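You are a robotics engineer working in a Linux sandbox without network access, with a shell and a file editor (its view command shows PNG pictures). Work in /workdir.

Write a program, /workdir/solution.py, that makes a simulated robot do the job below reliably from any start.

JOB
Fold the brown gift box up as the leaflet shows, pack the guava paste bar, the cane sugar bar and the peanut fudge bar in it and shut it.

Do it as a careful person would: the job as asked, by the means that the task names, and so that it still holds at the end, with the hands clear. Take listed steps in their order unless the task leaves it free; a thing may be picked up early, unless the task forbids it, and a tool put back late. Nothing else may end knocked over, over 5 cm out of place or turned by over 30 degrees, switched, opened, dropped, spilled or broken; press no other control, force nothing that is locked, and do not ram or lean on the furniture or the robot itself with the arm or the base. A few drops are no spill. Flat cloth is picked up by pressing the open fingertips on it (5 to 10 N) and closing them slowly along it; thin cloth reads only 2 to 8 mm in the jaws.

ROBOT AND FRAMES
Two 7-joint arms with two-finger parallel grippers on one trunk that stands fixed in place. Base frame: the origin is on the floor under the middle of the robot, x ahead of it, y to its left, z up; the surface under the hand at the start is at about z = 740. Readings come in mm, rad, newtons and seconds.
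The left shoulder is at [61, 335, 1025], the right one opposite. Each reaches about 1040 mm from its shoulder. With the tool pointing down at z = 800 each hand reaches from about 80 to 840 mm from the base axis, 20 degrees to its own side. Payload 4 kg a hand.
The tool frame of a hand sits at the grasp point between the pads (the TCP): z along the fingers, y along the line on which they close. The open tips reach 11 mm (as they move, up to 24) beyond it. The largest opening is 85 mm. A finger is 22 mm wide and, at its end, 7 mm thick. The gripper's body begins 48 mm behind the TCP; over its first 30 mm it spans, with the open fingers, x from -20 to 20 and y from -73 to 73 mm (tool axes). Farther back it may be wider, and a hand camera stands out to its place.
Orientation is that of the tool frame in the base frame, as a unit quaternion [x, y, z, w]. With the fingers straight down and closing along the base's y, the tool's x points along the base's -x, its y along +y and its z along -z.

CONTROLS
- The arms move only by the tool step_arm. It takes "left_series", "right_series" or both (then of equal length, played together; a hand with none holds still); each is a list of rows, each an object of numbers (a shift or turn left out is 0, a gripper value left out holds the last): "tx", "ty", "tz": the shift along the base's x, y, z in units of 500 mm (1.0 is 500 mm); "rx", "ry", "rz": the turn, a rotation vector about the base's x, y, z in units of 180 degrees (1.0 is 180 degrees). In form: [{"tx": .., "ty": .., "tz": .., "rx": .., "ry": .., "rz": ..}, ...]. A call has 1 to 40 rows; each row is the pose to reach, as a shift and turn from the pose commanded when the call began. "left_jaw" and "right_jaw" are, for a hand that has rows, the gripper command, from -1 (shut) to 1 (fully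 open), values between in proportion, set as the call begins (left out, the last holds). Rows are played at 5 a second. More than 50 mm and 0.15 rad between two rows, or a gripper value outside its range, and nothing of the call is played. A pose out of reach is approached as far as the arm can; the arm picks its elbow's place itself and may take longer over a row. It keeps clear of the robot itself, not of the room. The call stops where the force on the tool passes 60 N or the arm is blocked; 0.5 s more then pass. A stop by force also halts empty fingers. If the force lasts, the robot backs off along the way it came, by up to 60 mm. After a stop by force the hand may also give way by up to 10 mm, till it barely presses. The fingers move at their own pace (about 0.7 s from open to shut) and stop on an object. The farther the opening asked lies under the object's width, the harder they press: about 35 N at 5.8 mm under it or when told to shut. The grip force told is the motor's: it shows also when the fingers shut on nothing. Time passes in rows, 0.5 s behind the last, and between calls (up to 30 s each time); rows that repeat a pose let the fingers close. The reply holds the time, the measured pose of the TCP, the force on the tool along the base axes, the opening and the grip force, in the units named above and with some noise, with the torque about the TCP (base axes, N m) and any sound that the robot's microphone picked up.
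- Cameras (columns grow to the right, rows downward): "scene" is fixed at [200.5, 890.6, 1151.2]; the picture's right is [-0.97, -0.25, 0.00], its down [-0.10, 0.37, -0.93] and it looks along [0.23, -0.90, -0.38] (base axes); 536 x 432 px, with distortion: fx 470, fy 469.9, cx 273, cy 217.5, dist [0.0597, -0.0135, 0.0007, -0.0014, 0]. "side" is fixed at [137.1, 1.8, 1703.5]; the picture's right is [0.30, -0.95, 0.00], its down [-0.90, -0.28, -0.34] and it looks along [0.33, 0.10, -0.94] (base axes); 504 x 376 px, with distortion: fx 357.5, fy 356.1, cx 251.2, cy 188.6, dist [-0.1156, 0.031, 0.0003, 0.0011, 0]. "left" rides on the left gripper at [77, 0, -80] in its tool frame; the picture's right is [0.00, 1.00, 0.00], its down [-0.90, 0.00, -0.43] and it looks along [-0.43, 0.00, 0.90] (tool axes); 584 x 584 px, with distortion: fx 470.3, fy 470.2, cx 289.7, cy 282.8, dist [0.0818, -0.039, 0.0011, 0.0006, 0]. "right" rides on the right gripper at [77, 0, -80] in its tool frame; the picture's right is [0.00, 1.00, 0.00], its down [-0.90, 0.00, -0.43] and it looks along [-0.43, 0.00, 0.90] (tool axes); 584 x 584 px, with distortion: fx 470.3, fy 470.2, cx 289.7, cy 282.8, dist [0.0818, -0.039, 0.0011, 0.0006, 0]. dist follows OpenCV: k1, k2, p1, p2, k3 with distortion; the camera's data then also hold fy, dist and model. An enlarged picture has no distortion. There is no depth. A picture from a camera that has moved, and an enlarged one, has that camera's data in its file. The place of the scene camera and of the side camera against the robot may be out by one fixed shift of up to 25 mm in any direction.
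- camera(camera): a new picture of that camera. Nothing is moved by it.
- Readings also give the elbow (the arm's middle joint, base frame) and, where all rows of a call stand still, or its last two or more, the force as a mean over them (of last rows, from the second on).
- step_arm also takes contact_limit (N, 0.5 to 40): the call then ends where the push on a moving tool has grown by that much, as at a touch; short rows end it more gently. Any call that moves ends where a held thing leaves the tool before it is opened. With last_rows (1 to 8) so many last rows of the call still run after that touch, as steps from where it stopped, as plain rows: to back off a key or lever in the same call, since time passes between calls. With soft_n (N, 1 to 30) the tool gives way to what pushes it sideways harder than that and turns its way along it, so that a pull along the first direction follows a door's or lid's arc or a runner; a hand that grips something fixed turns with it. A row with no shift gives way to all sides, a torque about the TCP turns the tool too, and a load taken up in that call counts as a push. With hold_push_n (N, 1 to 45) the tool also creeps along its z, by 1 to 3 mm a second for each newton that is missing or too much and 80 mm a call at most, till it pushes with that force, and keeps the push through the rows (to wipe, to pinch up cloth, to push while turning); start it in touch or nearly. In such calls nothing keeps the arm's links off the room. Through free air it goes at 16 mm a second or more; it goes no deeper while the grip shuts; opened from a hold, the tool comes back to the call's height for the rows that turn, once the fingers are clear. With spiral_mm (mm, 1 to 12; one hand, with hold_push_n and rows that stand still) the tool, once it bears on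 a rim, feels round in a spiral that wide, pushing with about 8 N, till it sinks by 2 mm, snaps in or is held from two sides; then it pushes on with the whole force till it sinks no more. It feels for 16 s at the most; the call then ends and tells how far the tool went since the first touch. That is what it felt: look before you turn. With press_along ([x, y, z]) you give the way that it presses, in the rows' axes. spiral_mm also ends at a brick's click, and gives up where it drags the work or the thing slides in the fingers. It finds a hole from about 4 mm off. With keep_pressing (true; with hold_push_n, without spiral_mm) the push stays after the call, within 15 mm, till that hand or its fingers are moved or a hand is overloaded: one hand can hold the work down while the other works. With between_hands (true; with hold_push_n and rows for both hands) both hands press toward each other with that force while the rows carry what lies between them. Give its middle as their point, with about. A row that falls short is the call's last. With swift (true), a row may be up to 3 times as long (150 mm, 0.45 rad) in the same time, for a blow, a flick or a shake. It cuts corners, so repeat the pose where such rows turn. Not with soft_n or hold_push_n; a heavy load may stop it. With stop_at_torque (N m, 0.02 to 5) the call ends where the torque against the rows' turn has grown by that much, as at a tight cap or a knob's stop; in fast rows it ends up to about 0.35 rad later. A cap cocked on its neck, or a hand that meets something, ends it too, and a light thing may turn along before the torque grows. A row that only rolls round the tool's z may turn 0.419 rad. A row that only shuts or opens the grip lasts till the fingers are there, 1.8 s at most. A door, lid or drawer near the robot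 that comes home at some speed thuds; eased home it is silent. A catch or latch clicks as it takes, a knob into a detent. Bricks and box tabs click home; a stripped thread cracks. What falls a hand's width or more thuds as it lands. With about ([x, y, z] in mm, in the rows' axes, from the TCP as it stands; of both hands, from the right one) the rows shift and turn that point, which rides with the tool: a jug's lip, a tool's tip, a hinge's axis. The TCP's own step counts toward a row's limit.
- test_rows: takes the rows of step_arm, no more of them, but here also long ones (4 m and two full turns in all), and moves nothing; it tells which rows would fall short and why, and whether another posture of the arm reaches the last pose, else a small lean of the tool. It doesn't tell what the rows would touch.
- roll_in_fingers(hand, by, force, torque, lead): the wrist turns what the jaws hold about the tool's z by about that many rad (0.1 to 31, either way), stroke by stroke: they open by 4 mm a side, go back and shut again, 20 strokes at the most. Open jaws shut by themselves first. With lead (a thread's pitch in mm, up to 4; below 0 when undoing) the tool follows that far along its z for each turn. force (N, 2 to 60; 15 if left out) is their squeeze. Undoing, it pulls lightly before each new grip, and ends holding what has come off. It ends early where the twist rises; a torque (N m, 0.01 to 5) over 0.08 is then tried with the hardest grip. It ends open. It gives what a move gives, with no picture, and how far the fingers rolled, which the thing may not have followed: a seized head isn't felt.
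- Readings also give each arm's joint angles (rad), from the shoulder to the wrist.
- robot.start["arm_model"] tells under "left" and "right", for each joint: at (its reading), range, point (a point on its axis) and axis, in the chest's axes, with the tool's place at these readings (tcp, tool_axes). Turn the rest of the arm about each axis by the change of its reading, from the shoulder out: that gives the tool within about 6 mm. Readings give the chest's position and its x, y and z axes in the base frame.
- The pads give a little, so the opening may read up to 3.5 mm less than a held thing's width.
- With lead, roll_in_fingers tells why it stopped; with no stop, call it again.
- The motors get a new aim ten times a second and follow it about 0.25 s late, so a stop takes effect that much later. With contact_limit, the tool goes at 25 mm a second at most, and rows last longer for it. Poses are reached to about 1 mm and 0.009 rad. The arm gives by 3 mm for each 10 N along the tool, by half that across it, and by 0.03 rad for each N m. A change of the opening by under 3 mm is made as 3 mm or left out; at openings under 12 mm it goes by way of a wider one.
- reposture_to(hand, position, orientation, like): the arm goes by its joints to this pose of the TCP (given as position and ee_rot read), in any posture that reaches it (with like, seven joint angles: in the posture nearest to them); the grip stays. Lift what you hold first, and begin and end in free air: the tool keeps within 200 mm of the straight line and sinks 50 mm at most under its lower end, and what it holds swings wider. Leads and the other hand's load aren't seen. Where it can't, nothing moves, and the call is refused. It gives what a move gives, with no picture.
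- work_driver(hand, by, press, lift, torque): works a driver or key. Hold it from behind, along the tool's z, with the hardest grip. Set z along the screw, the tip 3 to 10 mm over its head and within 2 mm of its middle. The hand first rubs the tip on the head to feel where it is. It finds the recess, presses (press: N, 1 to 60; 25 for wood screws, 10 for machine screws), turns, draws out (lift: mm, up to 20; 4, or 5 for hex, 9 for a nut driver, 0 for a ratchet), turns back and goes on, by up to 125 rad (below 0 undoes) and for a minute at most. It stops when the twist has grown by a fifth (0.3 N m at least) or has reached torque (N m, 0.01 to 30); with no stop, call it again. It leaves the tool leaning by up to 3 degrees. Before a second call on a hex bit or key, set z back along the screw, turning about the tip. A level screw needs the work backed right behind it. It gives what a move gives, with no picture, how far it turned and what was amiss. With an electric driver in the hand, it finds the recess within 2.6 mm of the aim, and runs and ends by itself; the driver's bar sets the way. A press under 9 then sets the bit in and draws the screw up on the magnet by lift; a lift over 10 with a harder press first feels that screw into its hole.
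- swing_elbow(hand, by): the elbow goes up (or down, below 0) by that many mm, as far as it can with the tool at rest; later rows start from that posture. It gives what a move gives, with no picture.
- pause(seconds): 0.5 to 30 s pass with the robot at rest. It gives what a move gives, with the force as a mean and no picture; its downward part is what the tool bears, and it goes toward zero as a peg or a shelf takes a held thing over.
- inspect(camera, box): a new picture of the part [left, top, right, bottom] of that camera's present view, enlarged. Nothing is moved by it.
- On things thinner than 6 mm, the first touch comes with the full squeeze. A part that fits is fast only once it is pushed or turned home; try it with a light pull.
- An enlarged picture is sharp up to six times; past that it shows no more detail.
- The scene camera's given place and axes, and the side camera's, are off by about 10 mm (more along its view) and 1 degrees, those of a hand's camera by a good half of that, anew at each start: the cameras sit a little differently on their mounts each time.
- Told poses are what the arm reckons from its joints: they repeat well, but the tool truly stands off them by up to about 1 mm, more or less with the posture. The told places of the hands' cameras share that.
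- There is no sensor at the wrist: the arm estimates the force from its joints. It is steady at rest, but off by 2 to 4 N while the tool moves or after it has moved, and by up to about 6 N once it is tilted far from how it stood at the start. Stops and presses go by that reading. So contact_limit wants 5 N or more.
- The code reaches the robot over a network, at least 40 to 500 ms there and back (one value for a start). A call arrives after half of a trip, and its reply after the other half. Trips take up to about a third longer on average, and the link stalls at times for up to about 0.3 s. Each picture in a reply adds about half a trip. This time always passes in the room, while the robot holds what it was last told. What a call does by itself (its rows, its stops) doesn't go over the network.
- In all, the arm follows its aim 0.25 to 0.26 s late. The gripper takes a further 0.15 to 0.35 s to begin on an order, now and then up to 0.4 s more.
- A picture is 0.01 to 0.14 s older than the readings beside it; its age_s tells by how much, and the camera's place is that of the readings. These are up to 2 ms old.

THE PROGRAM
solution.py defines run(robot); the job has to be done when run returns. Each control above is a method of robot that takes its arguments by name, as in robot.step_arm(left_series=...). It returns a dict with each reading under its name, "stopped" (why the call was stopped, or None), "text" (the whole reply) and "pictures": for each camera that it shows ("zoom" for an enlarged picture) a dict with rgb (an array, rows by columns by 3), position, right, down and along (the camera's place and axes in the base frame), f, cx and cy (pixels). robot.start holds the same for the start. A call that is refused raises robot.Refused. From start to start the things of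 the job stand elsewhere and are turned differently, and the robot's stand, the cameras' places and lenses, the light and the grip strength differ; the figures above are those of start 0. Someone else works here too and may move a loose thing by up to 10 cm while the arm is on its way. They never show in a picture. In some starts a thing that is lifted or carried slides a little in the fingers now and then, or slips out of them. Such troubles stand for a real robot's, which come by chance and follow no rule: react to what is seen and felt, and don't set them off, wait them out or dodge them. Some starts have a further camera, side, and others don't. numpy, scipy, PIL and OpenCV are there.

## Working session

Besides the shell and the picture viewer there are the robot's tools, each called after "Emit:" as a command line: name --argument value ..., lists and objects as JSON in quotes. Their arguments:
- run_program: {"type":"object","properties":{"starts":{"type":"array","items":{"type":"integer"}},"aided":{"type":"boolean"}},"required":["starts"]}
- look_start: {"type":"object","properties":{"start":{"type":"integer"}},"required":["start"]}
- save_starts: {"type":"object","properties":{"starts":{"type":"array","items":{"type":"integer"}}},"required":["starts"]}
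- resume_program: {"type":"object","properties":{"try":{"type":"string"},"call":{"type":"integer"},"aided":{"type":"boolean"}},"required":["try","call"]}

Start 0 reads:
time: 0.0
left_position: [534.8, 461.9, 986.0]
left_ee_rot: [0.0, 1.0, 0.001, 0.001]
left_wrist_force: [0.0, 0.0, 0.0]
left_moment: [0.0, 0.0, 0.0]
left_opening: 85.3
left_gripper_force: 0.0
left_joint angles: [0.274, 0.599, 0.935, 1.443, -0.485, 1.34, -2.454]
left_elbow: [294.1, 272.0, 1368.8]
right_position: [453.2, -79.7, 1041.9]
right_ee_rot: [-0.001, 1.0, -0.001, -0.001]
right_wrist_force: [0.0, 0.0, 0.0]
right_moment: [0.0, 0.0, 0.0]
right_opening: 85.3
right_gripper_force: 0.0
right_joint angles: [0.307, 0.419, -0.4, 1.377, 0.161, 1.381, 2.438]
right_elbow: [223.1, -285.1, 1410.0]
chest position: [0.2, -0.1, 1024.8]
chest axes: [[1.0, 0.0004, 0.0], [-0.0004, 1.0, 0.0], [0.0, 0.0, 1.0]]
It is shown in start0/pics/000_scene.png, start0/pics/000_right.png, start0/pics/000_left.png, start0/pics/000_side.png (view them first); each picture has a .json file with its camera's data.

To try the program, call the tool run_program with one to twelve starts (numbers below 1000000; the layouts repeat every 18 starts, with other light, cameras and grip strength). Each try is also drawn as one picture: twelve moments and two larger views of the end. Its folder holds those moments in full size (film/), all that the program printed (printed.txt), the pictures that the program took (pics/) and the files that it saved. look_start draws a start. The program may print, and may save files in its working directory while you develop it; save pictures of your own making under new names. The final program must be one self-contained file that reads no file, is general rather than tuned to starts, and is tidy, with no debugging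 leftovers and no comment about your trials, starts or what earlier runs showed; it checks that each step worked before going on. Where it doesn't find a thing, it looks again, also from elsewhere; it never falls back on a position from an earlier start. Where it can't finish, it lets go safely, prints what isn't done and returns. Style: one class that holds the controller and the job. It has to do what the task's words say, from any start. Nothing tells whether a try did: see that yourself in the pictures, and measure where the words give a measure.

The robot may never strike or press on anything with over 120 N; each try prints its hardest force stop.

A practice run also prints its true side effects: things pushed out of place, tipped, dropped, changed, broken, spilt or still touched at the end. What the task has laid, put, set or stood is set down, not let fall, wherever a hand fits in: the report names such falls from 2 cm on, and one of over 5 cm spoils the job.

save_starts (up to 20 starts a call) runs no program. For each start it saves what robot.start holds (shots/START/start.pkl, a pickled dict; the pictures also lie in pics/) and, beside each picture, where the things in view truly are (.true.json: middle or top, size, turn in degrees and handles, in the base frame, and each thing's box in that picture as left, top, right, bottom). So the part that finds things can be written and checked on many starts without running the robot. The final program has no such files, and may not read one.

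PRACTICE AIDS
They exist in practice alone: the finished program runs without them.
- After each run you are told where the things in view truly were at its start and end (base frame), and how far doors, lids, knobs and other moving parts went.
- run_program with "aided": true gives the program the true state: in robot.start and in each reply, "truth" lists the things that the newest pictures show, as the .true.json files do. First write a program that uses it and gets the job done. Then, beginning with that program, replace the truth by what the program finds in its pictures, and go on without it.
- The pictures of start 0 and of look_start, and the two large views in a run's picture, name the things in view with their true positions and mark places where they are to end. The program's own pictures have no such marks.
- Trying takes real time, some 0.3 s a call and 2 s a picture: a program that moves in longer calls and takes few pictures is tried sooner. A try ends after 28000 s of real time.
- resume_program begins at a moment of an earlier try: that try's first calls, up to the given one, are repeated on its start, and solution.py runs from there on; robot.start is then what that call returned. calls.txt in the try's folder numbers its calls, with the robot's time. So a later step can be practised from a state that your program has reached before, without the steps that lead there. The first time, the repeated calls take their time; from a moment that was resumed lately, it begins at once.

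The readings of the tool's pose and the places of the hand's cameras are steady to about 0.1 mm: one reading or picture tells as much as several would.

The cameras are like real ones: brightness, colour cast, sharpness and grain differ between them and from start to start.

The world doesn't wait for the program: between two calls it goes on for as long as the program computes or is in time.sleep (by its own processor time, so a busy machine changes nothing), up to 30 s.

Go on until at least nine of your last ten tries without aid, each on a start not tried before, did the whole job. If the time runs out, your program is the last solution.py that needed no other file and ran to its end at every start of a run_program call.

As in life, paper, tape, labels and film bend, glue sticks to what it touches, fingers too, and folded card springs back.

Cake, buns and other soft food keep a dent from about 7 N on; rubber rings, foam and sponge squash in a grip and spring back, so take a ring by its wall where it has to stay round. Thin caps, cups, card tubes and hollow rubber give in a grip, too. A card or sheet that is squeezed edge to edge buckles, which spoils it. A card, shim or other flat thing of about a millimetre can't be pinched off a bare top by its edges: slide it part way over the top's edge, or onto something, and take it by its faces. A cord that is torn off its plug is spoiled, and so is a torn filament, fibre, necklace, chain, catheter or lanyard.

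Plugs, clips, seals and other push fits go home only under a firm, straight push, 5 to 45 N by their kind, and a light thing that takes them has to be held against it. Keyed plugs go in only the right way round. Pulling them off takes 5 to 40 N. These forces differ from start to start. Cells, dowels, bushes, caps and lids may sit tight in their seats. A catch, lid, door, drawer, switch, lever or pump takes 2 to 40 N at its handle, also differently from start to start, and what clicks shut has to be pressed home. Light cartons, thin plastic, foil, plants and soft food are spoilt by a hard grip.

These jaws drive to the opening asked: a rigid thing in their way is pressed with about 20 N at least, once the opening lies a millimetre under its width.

```bash
cd /workdir; ls -laR . | head -50; cat start0/pics/*.json; nproc; free -g
```

```text
.:
total 16
drwxr-xr-x  4 agent agent 4096 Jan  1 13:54 .
drwxr-xr-x 22 root  root  4096 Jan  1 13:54 ..
drwxr-xr-x  2 agent agent 4096 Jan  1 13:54 pics
drwxr-xr-x  3 agent agent 4096 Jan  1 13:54 start0

./pics:
total 8
drwxr-xr-x 2 agent agent 4096 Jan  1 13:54 .
drwxr-xr-x 4 agent agent 4096 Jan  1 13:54 ..

./start0:
total 12
drwxr-xr-x 3 agent agent 4096 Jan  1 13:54 .
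drwxr-xr-x 4 agent agent 4096 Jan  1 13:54 ..
drwxr-xr-x 2 agent agent 4096 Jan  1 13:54 pics

./start0/pics:
total 1488
drwxr-xr-x 2 agent agent   4096 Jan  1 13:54 .
drwxr-xr-x 3 agent agent   4096 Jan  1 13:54 ..
-rw-r--r-- 1 agent agent    267 Jan  1  1970 000_left.json
-rw-r--r-- 1 agent agent 384084 Jan  1  1970 000_left.png
-rw-r--r-- 1 agent agent    272 Jan  1  1970 000_right.json
-rw-r--r-- 1 agent agent 448695 Jan  1  1970 000_right.png
-rw-r--r-- 1 agent agent    275 Jan  1  1970 000_scene.json
-rw-r--r-- 1 agent agent 367285 Jan  1  1970 000_scene.png
-rw-r--r-- 1 agent agent    270 Jan  1  1970 000_side.json
-rw-r--r-- 1 agent agent 291170 Jan  1  1970 000_side.png
{"position": [457.0, 462.0, 1065.9], "right": [-0.0002, 1.0, 0.0005], "down": [0.9024, 0.0, 0.4308], "along": [0.4308, 0.0005, -0.9024], "f": 470.3, "cx": 289.7, "cy": 282.8, "fy": 470.2, "dist": [0.0818, -0.039, 0.0011, 0.0006, 0], "model": "radial", "age_s": 0.016}{"position": [376.2, -79.6, 1121.8], "right": [-0.0026, 1.0, -0.0013], "down": [0.9035, 0.0029, 0.4286], "along": [0.4287, -0.0001, -0.9035], "f": 470.3, "cx": 289.7, "cy": 282.8, "fy": 470.2, "dist": [0.0818, -0.039, 0.0011, 0.0006, 0], "model": "radial", "age_s": 0.037}{"position": [200.5, 890.6, 1151.2], "right": [-0.9675, -0.2528, 0.0], "down": [-0.0958, 0.3666, -0.9254], "along": [0.234, -0.8954, -0.3789], "f": 470.0, "cx": 273.0, "cy": 217.5, "fy": 469.9, "dist": [0.0597, -0.0135, 0.0007, -0.0014, 0], "model": "radial", "age_s": 0.042}{"position": [137.1, 1.8, 1703.5], "right": [0.302, -0.9533, 0.0], "down": [-0.8958, -0.2837, -0.3422], "along": [0.3262, 0.1033, -0.9396], "f": 357.5, "cx": 251.2, "cy": 188.6, "fy": 356.1, "dist": [-0.1156, 0.031, 0.0003, 0.0011, 0], "model": "radial", "age_s": 0.042}2
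               total        used        free      shared  buff/cache   available
Mem:               3           0           3           0           0           3
Swap:              0           0           0
```

View /workdir/start0/pics/000_scene.png

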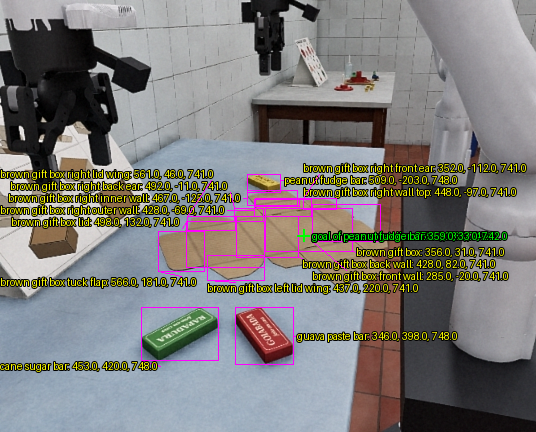

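View /workdir/start0/pics/000_right.png

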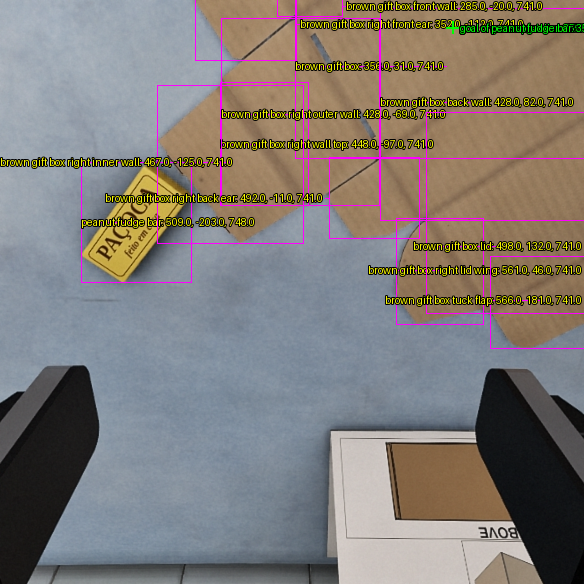

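View /workdir/start0/pics/000_left.png

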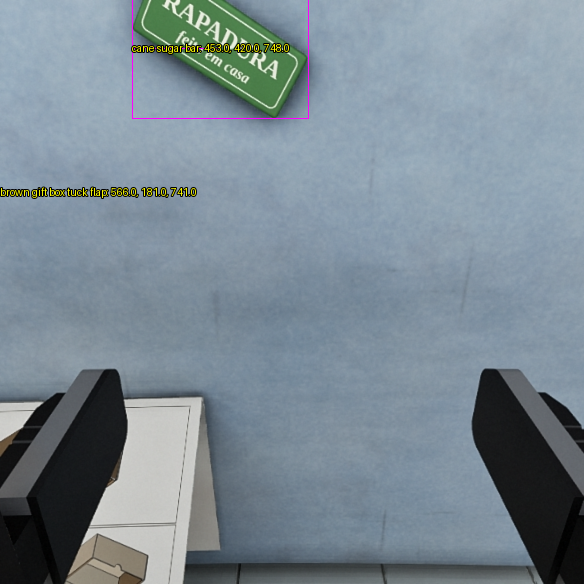

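View /workdir/start0/pics/000_side.png

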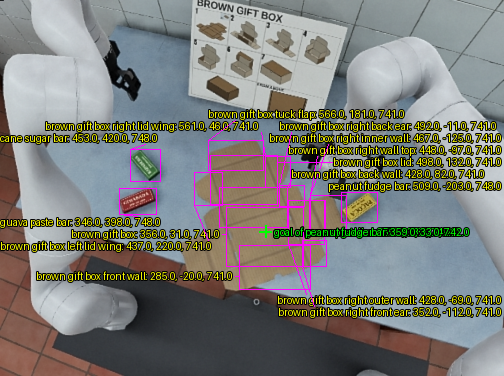

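Emit:
save_starts --starts '[0,1,2,3,4,5,6,7,8,9,10,11,12,13,14,15,16,17]'

```text
shots/0: start.pkl, pics/000_scene.true.json, pics/000_right.true.json, pics/000_left.true.json, pics/000_side.true.json
shots/1: start.pkl, pics/000_scene.true.json, pics/000_right.true.json, pics/000_left.true.json, pics/000_side.true.json
shots/2: start.pkl, pics/000_scene.true.json, pics/000_right.true.json, pics/000_left.true.json, pics/000_side.true.json
shots/3: start.pkl, pics/000_scene.true.json, pics/000_right.true.json, pics/000_left.true.json, pics/000_side.true.json
shots/4: start.pkl, pics/000_scene.true.json, pics/000_right.true.json, pics/000_left.true.json, pics/000_side.true.json
shots/5: start.pkl, pics/000_scene.true.json, pics/000_right.true.json, pics/000_left.true.json, pics/000_side.true.json
shots/6: start.pkl, pics/000_scene.true.json, pics/000_right.true.json, pics/000_left.true.json, pics/000_side.true.json
shots/7: start.pkl, pics/000_scene.true.json, pics/000_right.true.json, pics/000_left.true.json, pics/000_side.true.json
shots/8: start.pkl, pics/000_scene.true.json, pics/000_right.true.json, pics/000_left.true.json, pics/000_side.true.json
shots/9: start.pkl, pics/000_scene.true.json, pics/000_right.true.json, pics/000_left.true.json, pics/000_side.true.json
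shots/10: start.pkl, pics/000_scene.true.json, pics/000_right.true.json, pics/000_left.true.json, pics/000_side.true.json
shots/11: start.pkl, pics/000_scene.true.json, pics/000_right.true.json, pics/000_left.true.json, pics/000_side.true.json
shots/12: start.pkl, pics/000_scene.true.json, pics/000_right.true.json, pics/000_left.true.json, pics/000_side.true.json
shots/13: start.pkl, pics/000_scene.true.json, pics/000_right.true.json, pics/000_left.true.json, pics/000_side.true.json
shots/14: start.pkl, pics/000_scene.true.json, pics/000_right.true.json, pics/000_left.true.json, pics/000_side.true.json
shots/15: start.pkl, pics/000_scene.true.json, pics/000_right.true.json, pics/000_left.true.json, pics/000_side.true.json
shots/16: start.pkl, pics/000_scene.true.json, pics/000_right.true.json, pics/000_left.true.json, pics/000_side.true.json
shots/17: start.pkl, pics/000_scene.true.json, pics/000_right.true.json, pics/000_left.true.json, pics/000_side.true.json
```

```bash
cd /workdir; ls -R shots/0; cat shots/0/pics/000_side.true.json; echo; python3 -c "
import pickle
s=pickle.load(open('shots/0/start.pkl','rb'))
for k,v in s.items():
    if k!='pictures': print(k,repr(v)[:3000])
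for k,v in s['pictures'].items(): print(k,{a:(b if a!='rgb' else b.shape) for a,b in v.items()})
"; python3 -V; pip list 2>/dev/null
```

```text
shots/0:
pics
start.pkl

shots/0/pics:
000_left.json
000_left.png
000_left.true.json
000_right.json
000_right.png
000_right.true.json
000_scene.json
000_scene.png
000_scene.true.json
000_side.json
000_side.png
000_side.true.json
{"time_s": 0.0, "things": [{"name": "brown gift box", "centre": [356.0, 31.0, 741.0], "size": [181.0, 112.0, 2.0], "yaw": -54.0, "tilt": 0, "foot_top_z": [740.0, 742.0], "box": [226, 207, 303, 266]}, {"name": "guava paste bar", "centre": [346.0, 398.0, 748.0], "size": [95.0, 40.0, 17.0], "yaw": -49.0, "tilt": 0, "foot_top_z": [740.0, 757.0], "box": [119, 188, 156, 214]}, {"name": "brown gift box inside", "top": [359.0, 33.0, 742.0], "size": [142.0, 86.0], "yaw": -54.0}, {"name": "cane sugar bar", "centre": [453.0, 420.0, 748.0], "size": [95.0, 40.0, 17.0], "yaw": 59.0, "tilt": 0, "foot_top_z": [740.0, 757.0], "box": [130, 149, 160, 181]}, {"name": "peanut fudge bar", "centre": [509.0, -203.0, 748.0], "size": [95.0, 40.0, 17.0], "yaw": 141.0, "tilt": 0, "foot_top_z": [740.0, 757.0], "box": [341, 192, 377, 222]}, {"name": "brown gift box right wall top", "centre": [448.0, -97.0, 741.0], "moves": "turns", "axis": [-0.81, -0.58, 0.0], "pivot": [446.0, -95.0, 741.0], "now": 0.0, "shut_open": [90.0, 0.0], "box": [309, 200, 325, 236]}, {"name": "brown gift box right outer wall", "centre": [428.0, -69.0, 741.0], "moves": "turns", "axis": [-0.81, -0.58, 0.0], "pivot": [409.0, -43.0, 741.0], "now": -0.0, "shut_open": [90.0, 0.0], "box": [288, 200, 324, 244]}, {"name": "brown gift box right inner wall", "centre": [467.0, -125.0, 741.0], "handles": [[481.0, -144.0, 741.0]], "moves": "turns", "axis": [-0.81, -0.58,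 0.0], "pivot": [449.0, -99.0, 741.0], "now": 0.0, "shut_open": [90.0, 0.0], "box": [310, 195, 346, 235]}, {"name": "brown gift box right back ear", "centre": [492.0, -11.0, 741.0], "handles": [[500.0, -29.0, 741.0]], "moves": "turns", "axis": [-0.81, -0.58, 0.0], "pivot": [479.0, 10.0, 741.0], "now": 0.0, "shut_open": [90.0, 0.0], "box": [279, 185, 304, 206]}, {"name": "brown gift box right front ear", "centre": [352.0, -112.0, 741.0], "handles": [[366.0, -125.0, 741.0]], "moves": "turns", "axis": [-0.81, -0.58, 0.0], "pivot": [336.0, -93.0, 741.0], "now": -0.0, "shut_open": [90.0, 0.0], "box": [302, 240, 326, 266]}, {"name": "brown gift box back wall", "centre": [428.0, 82.0, 741.0], "moves": "turns", "axis": [0.58, -0.81, 0.0], "pivot": [402.0, 63.0, 741.0], "now": -0.0, "shut_open": [90.0, 0.0], "box": [219, 187, 287, 227]}, {"name": "brown gift box right lid wing", "centre": [561.0, 46.0, 741.0], "handles": [[584.0, 33.0, 741.0]], "moves": "turns", "axis": [-0.81, -0.58, 0.0], "pivot": [546.0, 65.0, 741.0], "now": 0.0, "shut_open": [90.0, 0.0], "box": [265, 156, 290, 187]}, {"name": "brown gift box front wall", "centre": [285.0, -20.0, 741.0], "moves": "turns", "axis": [-0.58, 0.81, 0.0], "pivot": [311.0, -2.0, 741.0], "now": 0.0, "shut_open": [90.0, 0.0], "box": [239, 245, 310, 289]}, {"name": "brown gift box left lid wing", "centre": [437.0, 220.0, 741.0], "handles": [[432.0, 246.0, 741.0]], "moves": "turns", "axis": [0.81, 0.58, 0.0], "pivot": [450.0, 199.0, 741.0], "now": 0.0, "shut_open": [90.0, 0.0], "box": [194, 172, 222, 205]}, {"name": "brown gift box lid", "centre": [498.0, 132.0, 741.0], "moves": "turns", "axis": [0.58, -0.81, 0.0], "pivot": [454.0, 101.0, 741.0], "now": -0.0, "shut_open": [90.0, 0.0], "box": [210, 155, 277, 204]}, {"name": "brown gift box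 tuck flap", "centre": [566.0, 181.0, 741.0], "handles": [[584.0, 193.0, 741.0]], "moves": "turns", "axis": [0.58, -0.81, 0.0], "pivot": [543.0, 164.0, 741.0], "now": -0.0, "shut_open": [90.0, 0.0], "box": [208, 140, 263, 170]}]}
stopped None
text 'time: 0.0\nleft_position: [534.8, 461.9, 986.0]\nleft_ee_rot: [0.0, 1.0, 0.001, 0.001]\nleft_wrist_force: [0.0, 0.0, 0.0]\nleft_moment: [0.0, 0.0, 0.0]\nleft_opening: 85.3\nleft_gripper_force: 0.0\nleft_joint angles: [0.274, 0.599, 0.935, 1.443, -0.485, 1.34, -2.454]\nleft_elbow: [294.1, 272.0, 1368.8]\nright_position: [453.2, -79.7, 1041.9]\nright_ee_rot: [-0.001, 1.0, -0.001, -0.001]\nright_wrist_force: [0.0, 0.0, 0.0]\nright_moment: [0.0, 0.0, 0.0]\nright_opening: 85.3\nright_gripper_force: 0.0\nright_joint angles: [0.307, 0.419, -0.4, 1.377, 0.161, 1.381, 2.438]\nright_elbow: [223.1, -285.1, 1410.0]\nchest position: [0.2, -0.1, 1024.8]\nchest axes: [[1.0, 0.0004, 0.0], [-0.0004, 1.0, 0.0], [0.0, 0.0, 1.0]]'
time 0.0
left_position [534.8, 461.9, 986.0]
left_ee_rot [0.0, 1.0, 0.001, 0.001]
left_wrist_force [0.0, 0.0, 0.0]
left_moment [0.0, 0.0, 0.0]
left_opening 85.3
left_gripper_force 0.0
left_joint angles [0.274, 0.599, 0.935, 1.443, -0.485, 1.34, -2.454]
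left_elbow [294.1, 272.0, 1368.8]
right_position [453.2, -79.7, 1041.9]
right_ee_rot [-0.001, 1.0, -0.001, -0.001]
right_wrist_force [0.0, 0.0, 0.0]
right_moment [0.0, 0.0, 0.0]
right_opening 85.3
right_gripper_force 0.0
right_joint angles [0.307, 0.419, -0.4, 1.377, 0.161, 1.381, 2.438]
right_elbow [223.1, -285.1, 1410.0]
chest position [0.2, -0.1, 1024.8]
chest axes [[1.0, 0.0004, 0.0], [-0.0004, 1.0, 0.0], [0.0, 0.0, 1.0]]
arm_model {'left': {'at': [0.27454, 0.599, 0.93637, 1.44321, -0.48485, 1.34111, -2.45428], 'range': [[-3.05433, 3.05433], [-2.19911, 2.19911], [-3.05433, 3.05433], [0.03491, 2.53073], [-3.05433, 3.05433], [-2.04204, 2.04204], [-3.05433, 3.05433]], 'point': [[60.0, 330.0, -128.4], [61.5, 335.2, 0.0], [177.3, 309.2, 173.8], [294.6, 272.2, 344.6], [454.6, 396.2, 294.6], [534.4, 461.5, 270.6], [534.7, 461.6, 103.1]], 'axis': [[0.0, 0.0, -1.0], [0.2711, 0.9626, 0.0], [0.5426, -0.1528, 0.8259], [-0.4797, 0.7509, 0.454], [0.753, 0.6179, -0.2263], [-0.6344, 0.773, 0.0], [0.0011, 0.0009, -1.0]], 'slides': [False, False, False, False, False, False, False], 'tcp': [534.9, 461.7, -38.9], 'tool_axes': [[-1.0, 0.0002, -0.0011], [0.0002, 1.0, 0.0009], [0.0011, 0.0009, -1.0]]}, 'right': {'at': [0.30665, 0.41818, -0.39881, 1.37672, 0.16144, 1.38021, 2.43805], 'range': [[-3.05433, 3.05433], [-2.19911, 2.19911], [-3.05433, 3.05433], [0.03491, 2.53073], [-3.05433, 3.05433], [-2.04204, 2.04204], [-3.05433, 3.05433]], 'point': [[60.0, -330.0, -128.4], [61.6, -335.1, 0.0], [145.0, -315.4, 192.3], [222.5, -284.7, 385.5], [374.3, -147.1, 346.7], [453.4, -79.6, 326.5], [453.1, -79.6, 159.0]], 'axis': [[0.0, 0.0, 1.0], [-0.3019, 0.9533, 0.0], [-0.3871, -0.1226, -0.9138], [-0.6166, 0.7713, 0.1577], [-0.7473, -0.6364, 0.1909], [-0.6484, 0.7613, 0.0], [0.0012, 0.0011, 1.0]], 'slides':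 [False, False, False, False, False, False, False], 'tcp': [452.9, -79.8, 17.0], 'tool_axes': [[-1.0, -0.0019, 0.0012], [-0.0019, 1.0, -0.001], [-0.0012, -0.0011, -1.0]]}}
scene {'position': array([ 200.5,  890.6, 1151.2]), 'right': array([-0.9675, -0.2528,  0.    ]), 'down': array([-0.0958,  0.3666, -0.9254]), 'along': array([ 0.234 , -0.8954, -0.3789]), 'f': 470.0, 'cx': 273.0, 'cy': 217.5, 'fy': 469.9, 'dist': array([ 0.0597, -0.0135,  0.0007, -0.0014,  0.    ]), 'model': 'radial', 'age_s': 0.042, 'rgb': (432, 536, 3)}
right {'position': array([ 376.2,  -79.6, 1121.8]), 'right': array([-0.0026,  1.    , -0.0013]), 'down': array([0.9035, 0.0029, 0.4286]), 'along': array([ 4.287e-01, -1.000e-04, -9.035e-01]), 'f': 470.3, 'cx': 289.7, 'cy': 282.8, 'fy': 470.2, 'dist': array([ 0.0818, -0.039 ,  0.0011,  0.0006,  0.    ]), 'model': 'radial', 'age_s': 0.037, 'rgb': (584, 584, 3)}
left {'position': array([ 457. ,  462. , 1065.9]), 'right': array([-2.e-04,  1.e+00,  5.e-04]), 'down': array([0.9024, 0.    , 0.4308]), 'along': array([ 4.308e-01,  5.000e-04, -9.024e-01]), 'f': 470.3, 'cx': 289.7, 'cy': 282.8, 'fy': 470.2, 'dist': array([ 0.0818, -0.039 ,  0.0011,  0.0006,  0.    ]), 'model': 'radial', 'age_s': 0.016, 'rgb': (584, 584, 3)}
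side {'position': array([ 137.1,    1.8, 1703.5]), 'right': array([ 0.302 , -0.9533,  0.    ]), 'down': array([-0.8958, -0.2837, -0.3422]), 'along': array([ 0.3262,  0.1033, -0.9396]), 'f': 357.5, 'cx': 251.2, 'cy': 188.6, 'fy': 356.1, 'dist': array([-0.1156,  0.031 ,  0.0003,  0.0011,  0.    ]), 'model': 'radial', 'age_s': 0.042, 'rgb': (376, 504, 3)}
Python 3.13.15
```

```bash
cd /workdir; mkdir -p w; cat > w/mont.py <<'E'
import sys, cv2, numpy as np
def mont(files, cols, size, out, labels=None):
    ims=[]
    for i,f in enumerate(files):
        im=cv2.imread(f) if isinstance(f,str) else f
        if im is None: im=np.zeros((size[1],size[0],3),np.uint8)
        s=min(size[0]/im.shape[1],size[1]/im.shape[0])
        im=cv2.resize(im,None,fx=s,fy=s,interpolation=cv2.INTER_AREA if s<1 else cv2.INTER_CUBIC)
        c=np.zeros((size[1],size[0],3),np.uint8); c[:im.shape[0],:im.shape[1]]=im[:size[1],:size[0]]
        cv2.putText(c,str(labels[i] if labels else i),(4,16),0,0.55,(0,255,255),2)
        ims.append(c)
    while len(ims)%cols: ims.append(np.zeros_like(ims[0]))
    cv2.imwrite(out,np.vstack([np.hstack(ims[i:i+cols]) for i in range(0,len(ims),cols)]))
if __name__=='__main__':
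    fs=sys.argv[5:]
    mont(fs,int(sys.argv[2]),(int(sys.argv[3]),int(sys.argv[4])),sys.argv[1],[f.split('/')[-1][:-4] for f in fs])
E
python3 -c "
import sys; sys.path.insert(0,'w')
from mont import *
mont([f'shots/{i}/pics/000_side.png' for i in range(9)],3,(504,376),'w/a.png')
mont([f'shots/{i}/pics/000_side.png' for i in range(9,18)],3,(504,376),'w/b.png',list(range(9,18)))
mont([f'shots/{i}/pics/000_scene.png' for i in range(18)],5,(380,300),'w/c.png')
import json,pickle
for i in range(18):
    T={}
    for c in ['side','scene','left','right']:
        for t in json.load(open(f'shots/{i}/pics/000_{c}.true.json'))['things']: T.setdefault(t['name'],t)
    s=pickle.load(open(f'shots/{i}/start.pkl','rb'))
    print(i,s['chest position'],s['left_position'],s['right_position'], s['arm_model']['left']['point'][1])
    for n,t in T.items():
        if 'size' in t: print('   ',n,t.get('centre',t.get('top')),t['size'],t['yaw'])
"; python3 -c "import mujoco" ; python3 -c "import matplotlib"; python3 -c "import cv2,scipy,numpy; print(cv2.__version__,scipy.__version__,numpy.__version__)"
```

```text
0 [0.2, -0.1, 1024.8] [534.8, 461.9, 986.0] [453.2, -79.7, 1041.9] [61.5, 335.2, 0.0]
    brown gift box [356.0, 31.0, 741.0] [181.0, 112.0, 2.0] -54.0
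    guava paste bar [346.0, 398.0, 748.0] [95.0, 40.0, 17.0] -49.0
    brown gift box inside [359.0, 33.0, 742.0] [142.0, 86.0] -54.0
    cane sugar bar [453.0, 420.0, 748.0] [95.0, 40.0, 17.0] 59.0
    peanut fudge bar [509.0, -203.0, 748.0] [95.0, 40.0, 17.0] 141.0
1 [-0.0, -0.1, 1024.8] [505.4, 295.4, 1026.4] [520.7, -155.2, 978.9] [56.9, 334.4, 0.0]
    brown gift box [408.0, 7.0, 741.0] [181.0, 112.0, 2.0] -119.0
    guava paste bar [279.0, 274.0, 748.0] [95.0, 40.0, 17.0] 77.0
    brown gift box inside [412.0, 5.0, 742.0] [142.0, 86.0] -119.0
    cane sugar bar [508.0, 294.0, 748.0] [95.0, 40.0, 17.0] -1.0
    peanut fudge bar [556.0, -179.0, 750.0] [95.0, 40.0, 17.0] -168.0
2 [-0.2, -0.1, 1024.7] [514.7, 358.4, 1042.7] [451.9, -85.2, 1036.8] [62.0, 335.0, 0.0]
    brown gift box [367.0, 73.0, 741.0] [181.0, 112.0, 2.0] -81.0
    guava paste bar [433.0, 510.0, 748.0] [95.0, 40.0, 17.0] 56.0
    brown gift box inside [371.0, 74.0, 742.0] [142.0, 86.0] -81.0
    cane sugar bar [513.0, 307.0, 748.0] [95.0, 40.0, 17.0] 104.0
    peanut fudge bar [605.0, -213.0, 748.0] [95.0, 40.0, 17.0] -73.0
3 [-0.0, -0.0, 1024.9] [498.7, 216.6, 1028.5] [448.8, -99.7, 1072.3] [57.7, 334.8, 0.0]
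    brown gift box [433.0, 9.0, 741.0] [181.0, 112.0, 2.0] -140.0
    guava paste bar [383.0, 243.0, 748.0] [95.0, 40.0, 17.0] -67.0
    brown gift box inside [436.0, 6.0, 742.0] [142.0, 86.0] -140.0
    cane sugar bar [535.0, 375.0, 748.0] [95.0, 40.0, 17.0] 8.0
    peanut fudge bar [601.0, -332.0, 748.0] [95.0, 40.0, 17.0] -149.0
4 [-0.0, -0.1, 1024.8] [514.0, 359.2, 1026.8] [458.2, -43.9, 998.8] [62.7, 334.7, 0.0]
    brown gift box [469.0, 84.0, 741.0] [181.0, 112.0, 2.0] -84.0
    guava paste bar [533.0, 437.0, 748.0] [95.0, 40.0, 17.0] -59.0
    brown gift box inside [473.0, 84.0, 742.0] [142.0, 86.0] -84.0
    cane sugar bar [674.0, 326.0, 748.0] [95.0, 40.0, 17.0] -114.0
    peanut fudge bar [521.0, -186.0, 748.0] [95.0, 40.0, 17.0] 47.0
5 [-0.0, -0.2, 1024.6] [463.7, 284.2, 1045.2] [445.3, -113.7, 1073.9] [63.8, 326.2, 0.0]
    brown gift box [488.0, 0.0, 741.0] [181.0, 112.0, 2.0] -43.0
    guava paste bar [419.0, 267.0, 748.0] [95.0, 40.0, 17.0] 111.0
    brown gift box inside [491.0, 3.0, 742.0] [142.0, 86.0] -43.0
    cane sugar bar [542.0, 323.0, 748.0] [95.0, 40.0, 17.0] 22.0
    peanut fudge bar [517.0, -332.0, 748.0] [95.0, 40.0, 17.0] -168.0
6 [-0.1, 0.0, 1024.8] [465.1, 280.5, 1020.4] [495.4, -224.0, 1047.8] [56.9, 334.4, 0.0]
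    brown gift box [399.0, -31.0, 741.0] [181.0, 112.0, 2.0] -52.0
    guava paste bar [387.0, 266.0, 748.0] [95.0, 40.0, 17.0] 117.0
    brown gift box inside [402.0, -29.0, 742.0] [142.0, 86.0] -52.0
    cane sugar bar [589.0, 334.0, 748.0] [95.0, 40.0, 17.0] -52.0
    peanut fudge bar [433.0, -323.0, 748.0] [95.0, 40.0, 17.0] 74.0
7 [0.1, -0.1, 1024.8] [443.6, 607.5, 1076.4] [374.1, 41.2, 1031.9] [58.3, 335.1, 0.0]
    brown gift box [435.0, 217.0, 741.0] [181.0, 112.0, 2.0] -72.0
    guava paste bar [451.0, 412.0, 750.0] [95.0, 40.0, 17.0] -165.0
    brown gift box inside [439.0, 218.0, 742.0] [142.0, 86.0] -72.0
    cane sugar bar [460.0, 501.0, 748.0] [95.0, 40.0, 17.0] -3.0
    peanut fudge bar [488.0, -188.0, 748.0] [95.0, 40.0, 17.0] 1.0
8 [0.1, -0.1, 1024.8] [530.8, 333.7, 1008.5] [496.7, -220.4, 973.4] [62.7, 334.7, 0.0]
    brown gift box [449.0, 46.0, 741.0] [181.0, 112.0, 2.0] -91.0
    guava paste bar [551.0, 311.0, 748.0] [95.0, 40.0, 17.0] -66.0
    brown gift box inside [453.0, 46.0, 742.0] [142.0, 86.0] -91.0
    cane sugar bar [671.0, 189.0, 750.0] [95.0, 40.0, 17.0] 176.0
    peanut fudge bar [488.0, -398.0, 748.0] [95.0, 40.0, 17.0] 123.0
9 [0.1, 0.1, 1024.5] [468.5, 276.4, 1072.6] [447.0, -107.2, 1035.7] [57.3, 334.6, 0.0]
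    brown gift box [655.0, 85.0, 741.0] [181.0, 112.0, 2.0] 132.0
    guava paste bar [484.0, 351.0, 748.0] [95.0, 40.0, 17.0] -111.0
    brown gift box inside [652.0, 82.0, 742.0] [142.0, 86.0] 132.0
    cane sugar bar [710.0, 325.0, 748.0] [95.0, 40.0, 17.0] 170.0
    peanut fudge bar [628.0, -314.0, 748.0] [95.0, 40.0, 17.0] -2.0
10 [0.1, -0.0, 1024.8] [550.5, 301.7, 974.1] [451.4, -88.4, 1061.0] [57.7, 334.9, 0.0]
    brown gift box [503.0, 64.0, 741.0] [181.0, 112.0, 2.0] -152.0
    guava paste bar [584.0, 287.0, 748.0] [95.0, 40.0, 17.0] -55.0
    brown gift box inside [505.0, 61.0, 742.0] [142.0, 86.0] -152.0
    cane sugar bar [432.0, 429.0, 748.0] [95.0, 40.0, 17.0] -72.0
    peanut fudge bar [449.0, -418.0, 748.0] [95.0, 40.0, 17.0] 145.0
11 [-0.1, 0.0, 1024.9] [455.7, 296.5, 1035.9] [442.3, -125.2, 1058.3] [56.3, 333.9, 0.0]
    brown gift box [566.0, -19.0, 741.0] [181.0, 112.0, 2.0] -15.0
    guava paste bar [465.0, 335.0, 748.0] [95.0, 40.0, 17.0] -4.0
    brown gift box inside [567.0, -15.0, 742.0] [142.0, 86.0] -15.0
    cane sugar bar [705.0, 322.0, 748.0] [95.0, 40.0, 17.0] 160.0
    peanut fudge bar [466.0, -195.0, 748.0] [95.0, 40.0, 17.0] -29.0
12 [-0.1, -0.1, 1024.9] [537.9, 372.7, 1038.4] [459.1, -25.8, 976.0] [61.8, 335.1, 0.0]
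    brown gift box [348.0, 34.0, 741.0] [181.0, 112.0, 2.0] -86.0
    guava paste bar [618.0, 421.0, 748.0] [95.0, 40.0, 17.0] 15.0
    brown gift box inside [352.0, 35.0, 742.0] [142.0, 86.0] -86.0
    cane sugar bar [454.0, 324.0, 748.0] [95.0, 40.0, 17.0] 163.0
    peanut fudge bar [565.0, -152.0, 748.0] [95.0, 40.0, 17.0] 93.0
13 [-0.0, 0.1, 1024.6] [421.5, 181.6, 1079.4] [448.1, -105.2, 1079.3] [59.2, 335.3, 0.0]
    brown gift box [445.0, 6.0, 741.0] [181.0, 112.0, 2.0] -111.0
    guava paste bar [436.0, 288.0, 748.0] [95.0, 40.0, 17.0] 158.0
    brown gift box inside [449.0, 4.0, 742.0] [142.0, 86.0] -111.0
    cane sugar bar [540.0, 221.0, 750.0] [95.0, 40.0, 17.0] -97.0
    peanut fudge bar [543.0, -322.0, 748.0] [95.0, 40.0, 17.0] -89.0
14 [-0.1, 0.2, 1024.7] [486.3, 242.2, 990.6] [532.8, -106.1, 993.3] [59.0, 335.3, 0.0]
    brown gift box [444.0, 67.0, 741.0] [181.0, 112.0, 2.0] -75.0
    guava paste bar [660.0, 213.0, 750.0] [95.0, 40.0, 17.0] 120.0
    brown gift box inside [448.0, 68.0, 742.0] [142.0, 86.0] -75.0
    cane sugar bar [354.0, 247.0, 750.0] [95.0, 40.0, 17.0] 78.0
    peanut fudge bar [545.0, -277.0, 748.0] [95.0, 40.0, 17.0] 76.0
15 [0.1, 0.0, 1025.0] [559.9, 283.0, 973.5] [429.8, -163.2, 1069.5] [57.3, 334.7, 0.0]
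    brown gift box [447.0, -100.0, 741.0] [181.0, 112.0, 2.0] -122.0
    guava paste bar [426.0, 282.0, 748.0] [95.0, 40.0, 17.0] -124.0
    brown gift box inside [451.0, -102.0, 742.0] [142.0, 86.0] -122.0
    cane sugar bar [639.0, 243.0, 748.0] [95.0, 40.0, 17.0] -117.0
    peanut fudge bar [582.0, -289.0, 750.0] [95.0, 40.0, 17.0] 75.0
16 [-0.1, 0.1, 1024.8] [539.8, 66.9, 1076.6] [447.4, -308.4, 1036.1] [61.7, 335.1, 0.0]
    brown gift box [513.0, -184.0, 741.0] [181.0, 112.0, 2.0] -135.0
    guava paste bar [436.0, 161.0, 748.0] [95.0, 40.0, 17.0] 102.0
    brown gift box inside [516.0, -187.0, 742.0] [142.0, 86.0] -135.0
    cane sugar bar [546.0, 237.0, 748.0] [95.0, 40.0, 17.0] -86.0
    peanut fudge bar [340.0, -437.0, 748.0] [95.0, 40.0, 17.0] -78.0
    gift box leaflet [798.0, 24.0, 873.0] [420.0, 193.0, 265.0] -69.0
17 [0.2, -0.0, 1024.8] [481.4, 251.6, 1052.7] [530.9, -115.4, 982.2] [58.6, 335.2, 0.0]
    brown gift box [440.0, 18.0, 741.0] [181.0, 112.0, 2.0] -51.0
    guava paste bar [400.0, 344.0, 748.0] [95.0, 40.0, 17.0] -30.0
    brown gift box inside [443.0, 20.0, 742.0] [142.0, 86.0] -51.0
    cane sugar bar [512.0, 245.0, 750.0] [95.0, 40.0, 17.0] -22.0
    peanut fudge bar [387.0, -296.0, 748.0] [95.0, 40.0, 17.0] 152.0
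    gift box leaflet [819.0, -87.0, 873.0] [420.0, 193.0, 265.0] -87.0
4.12.0 1.16.1 2.3.5Traceback (most recent call last):
  File "<string>", line 1, in <module>
    import matplotlib
ModuleNotFoundError: No module named 'matplotlib'
```

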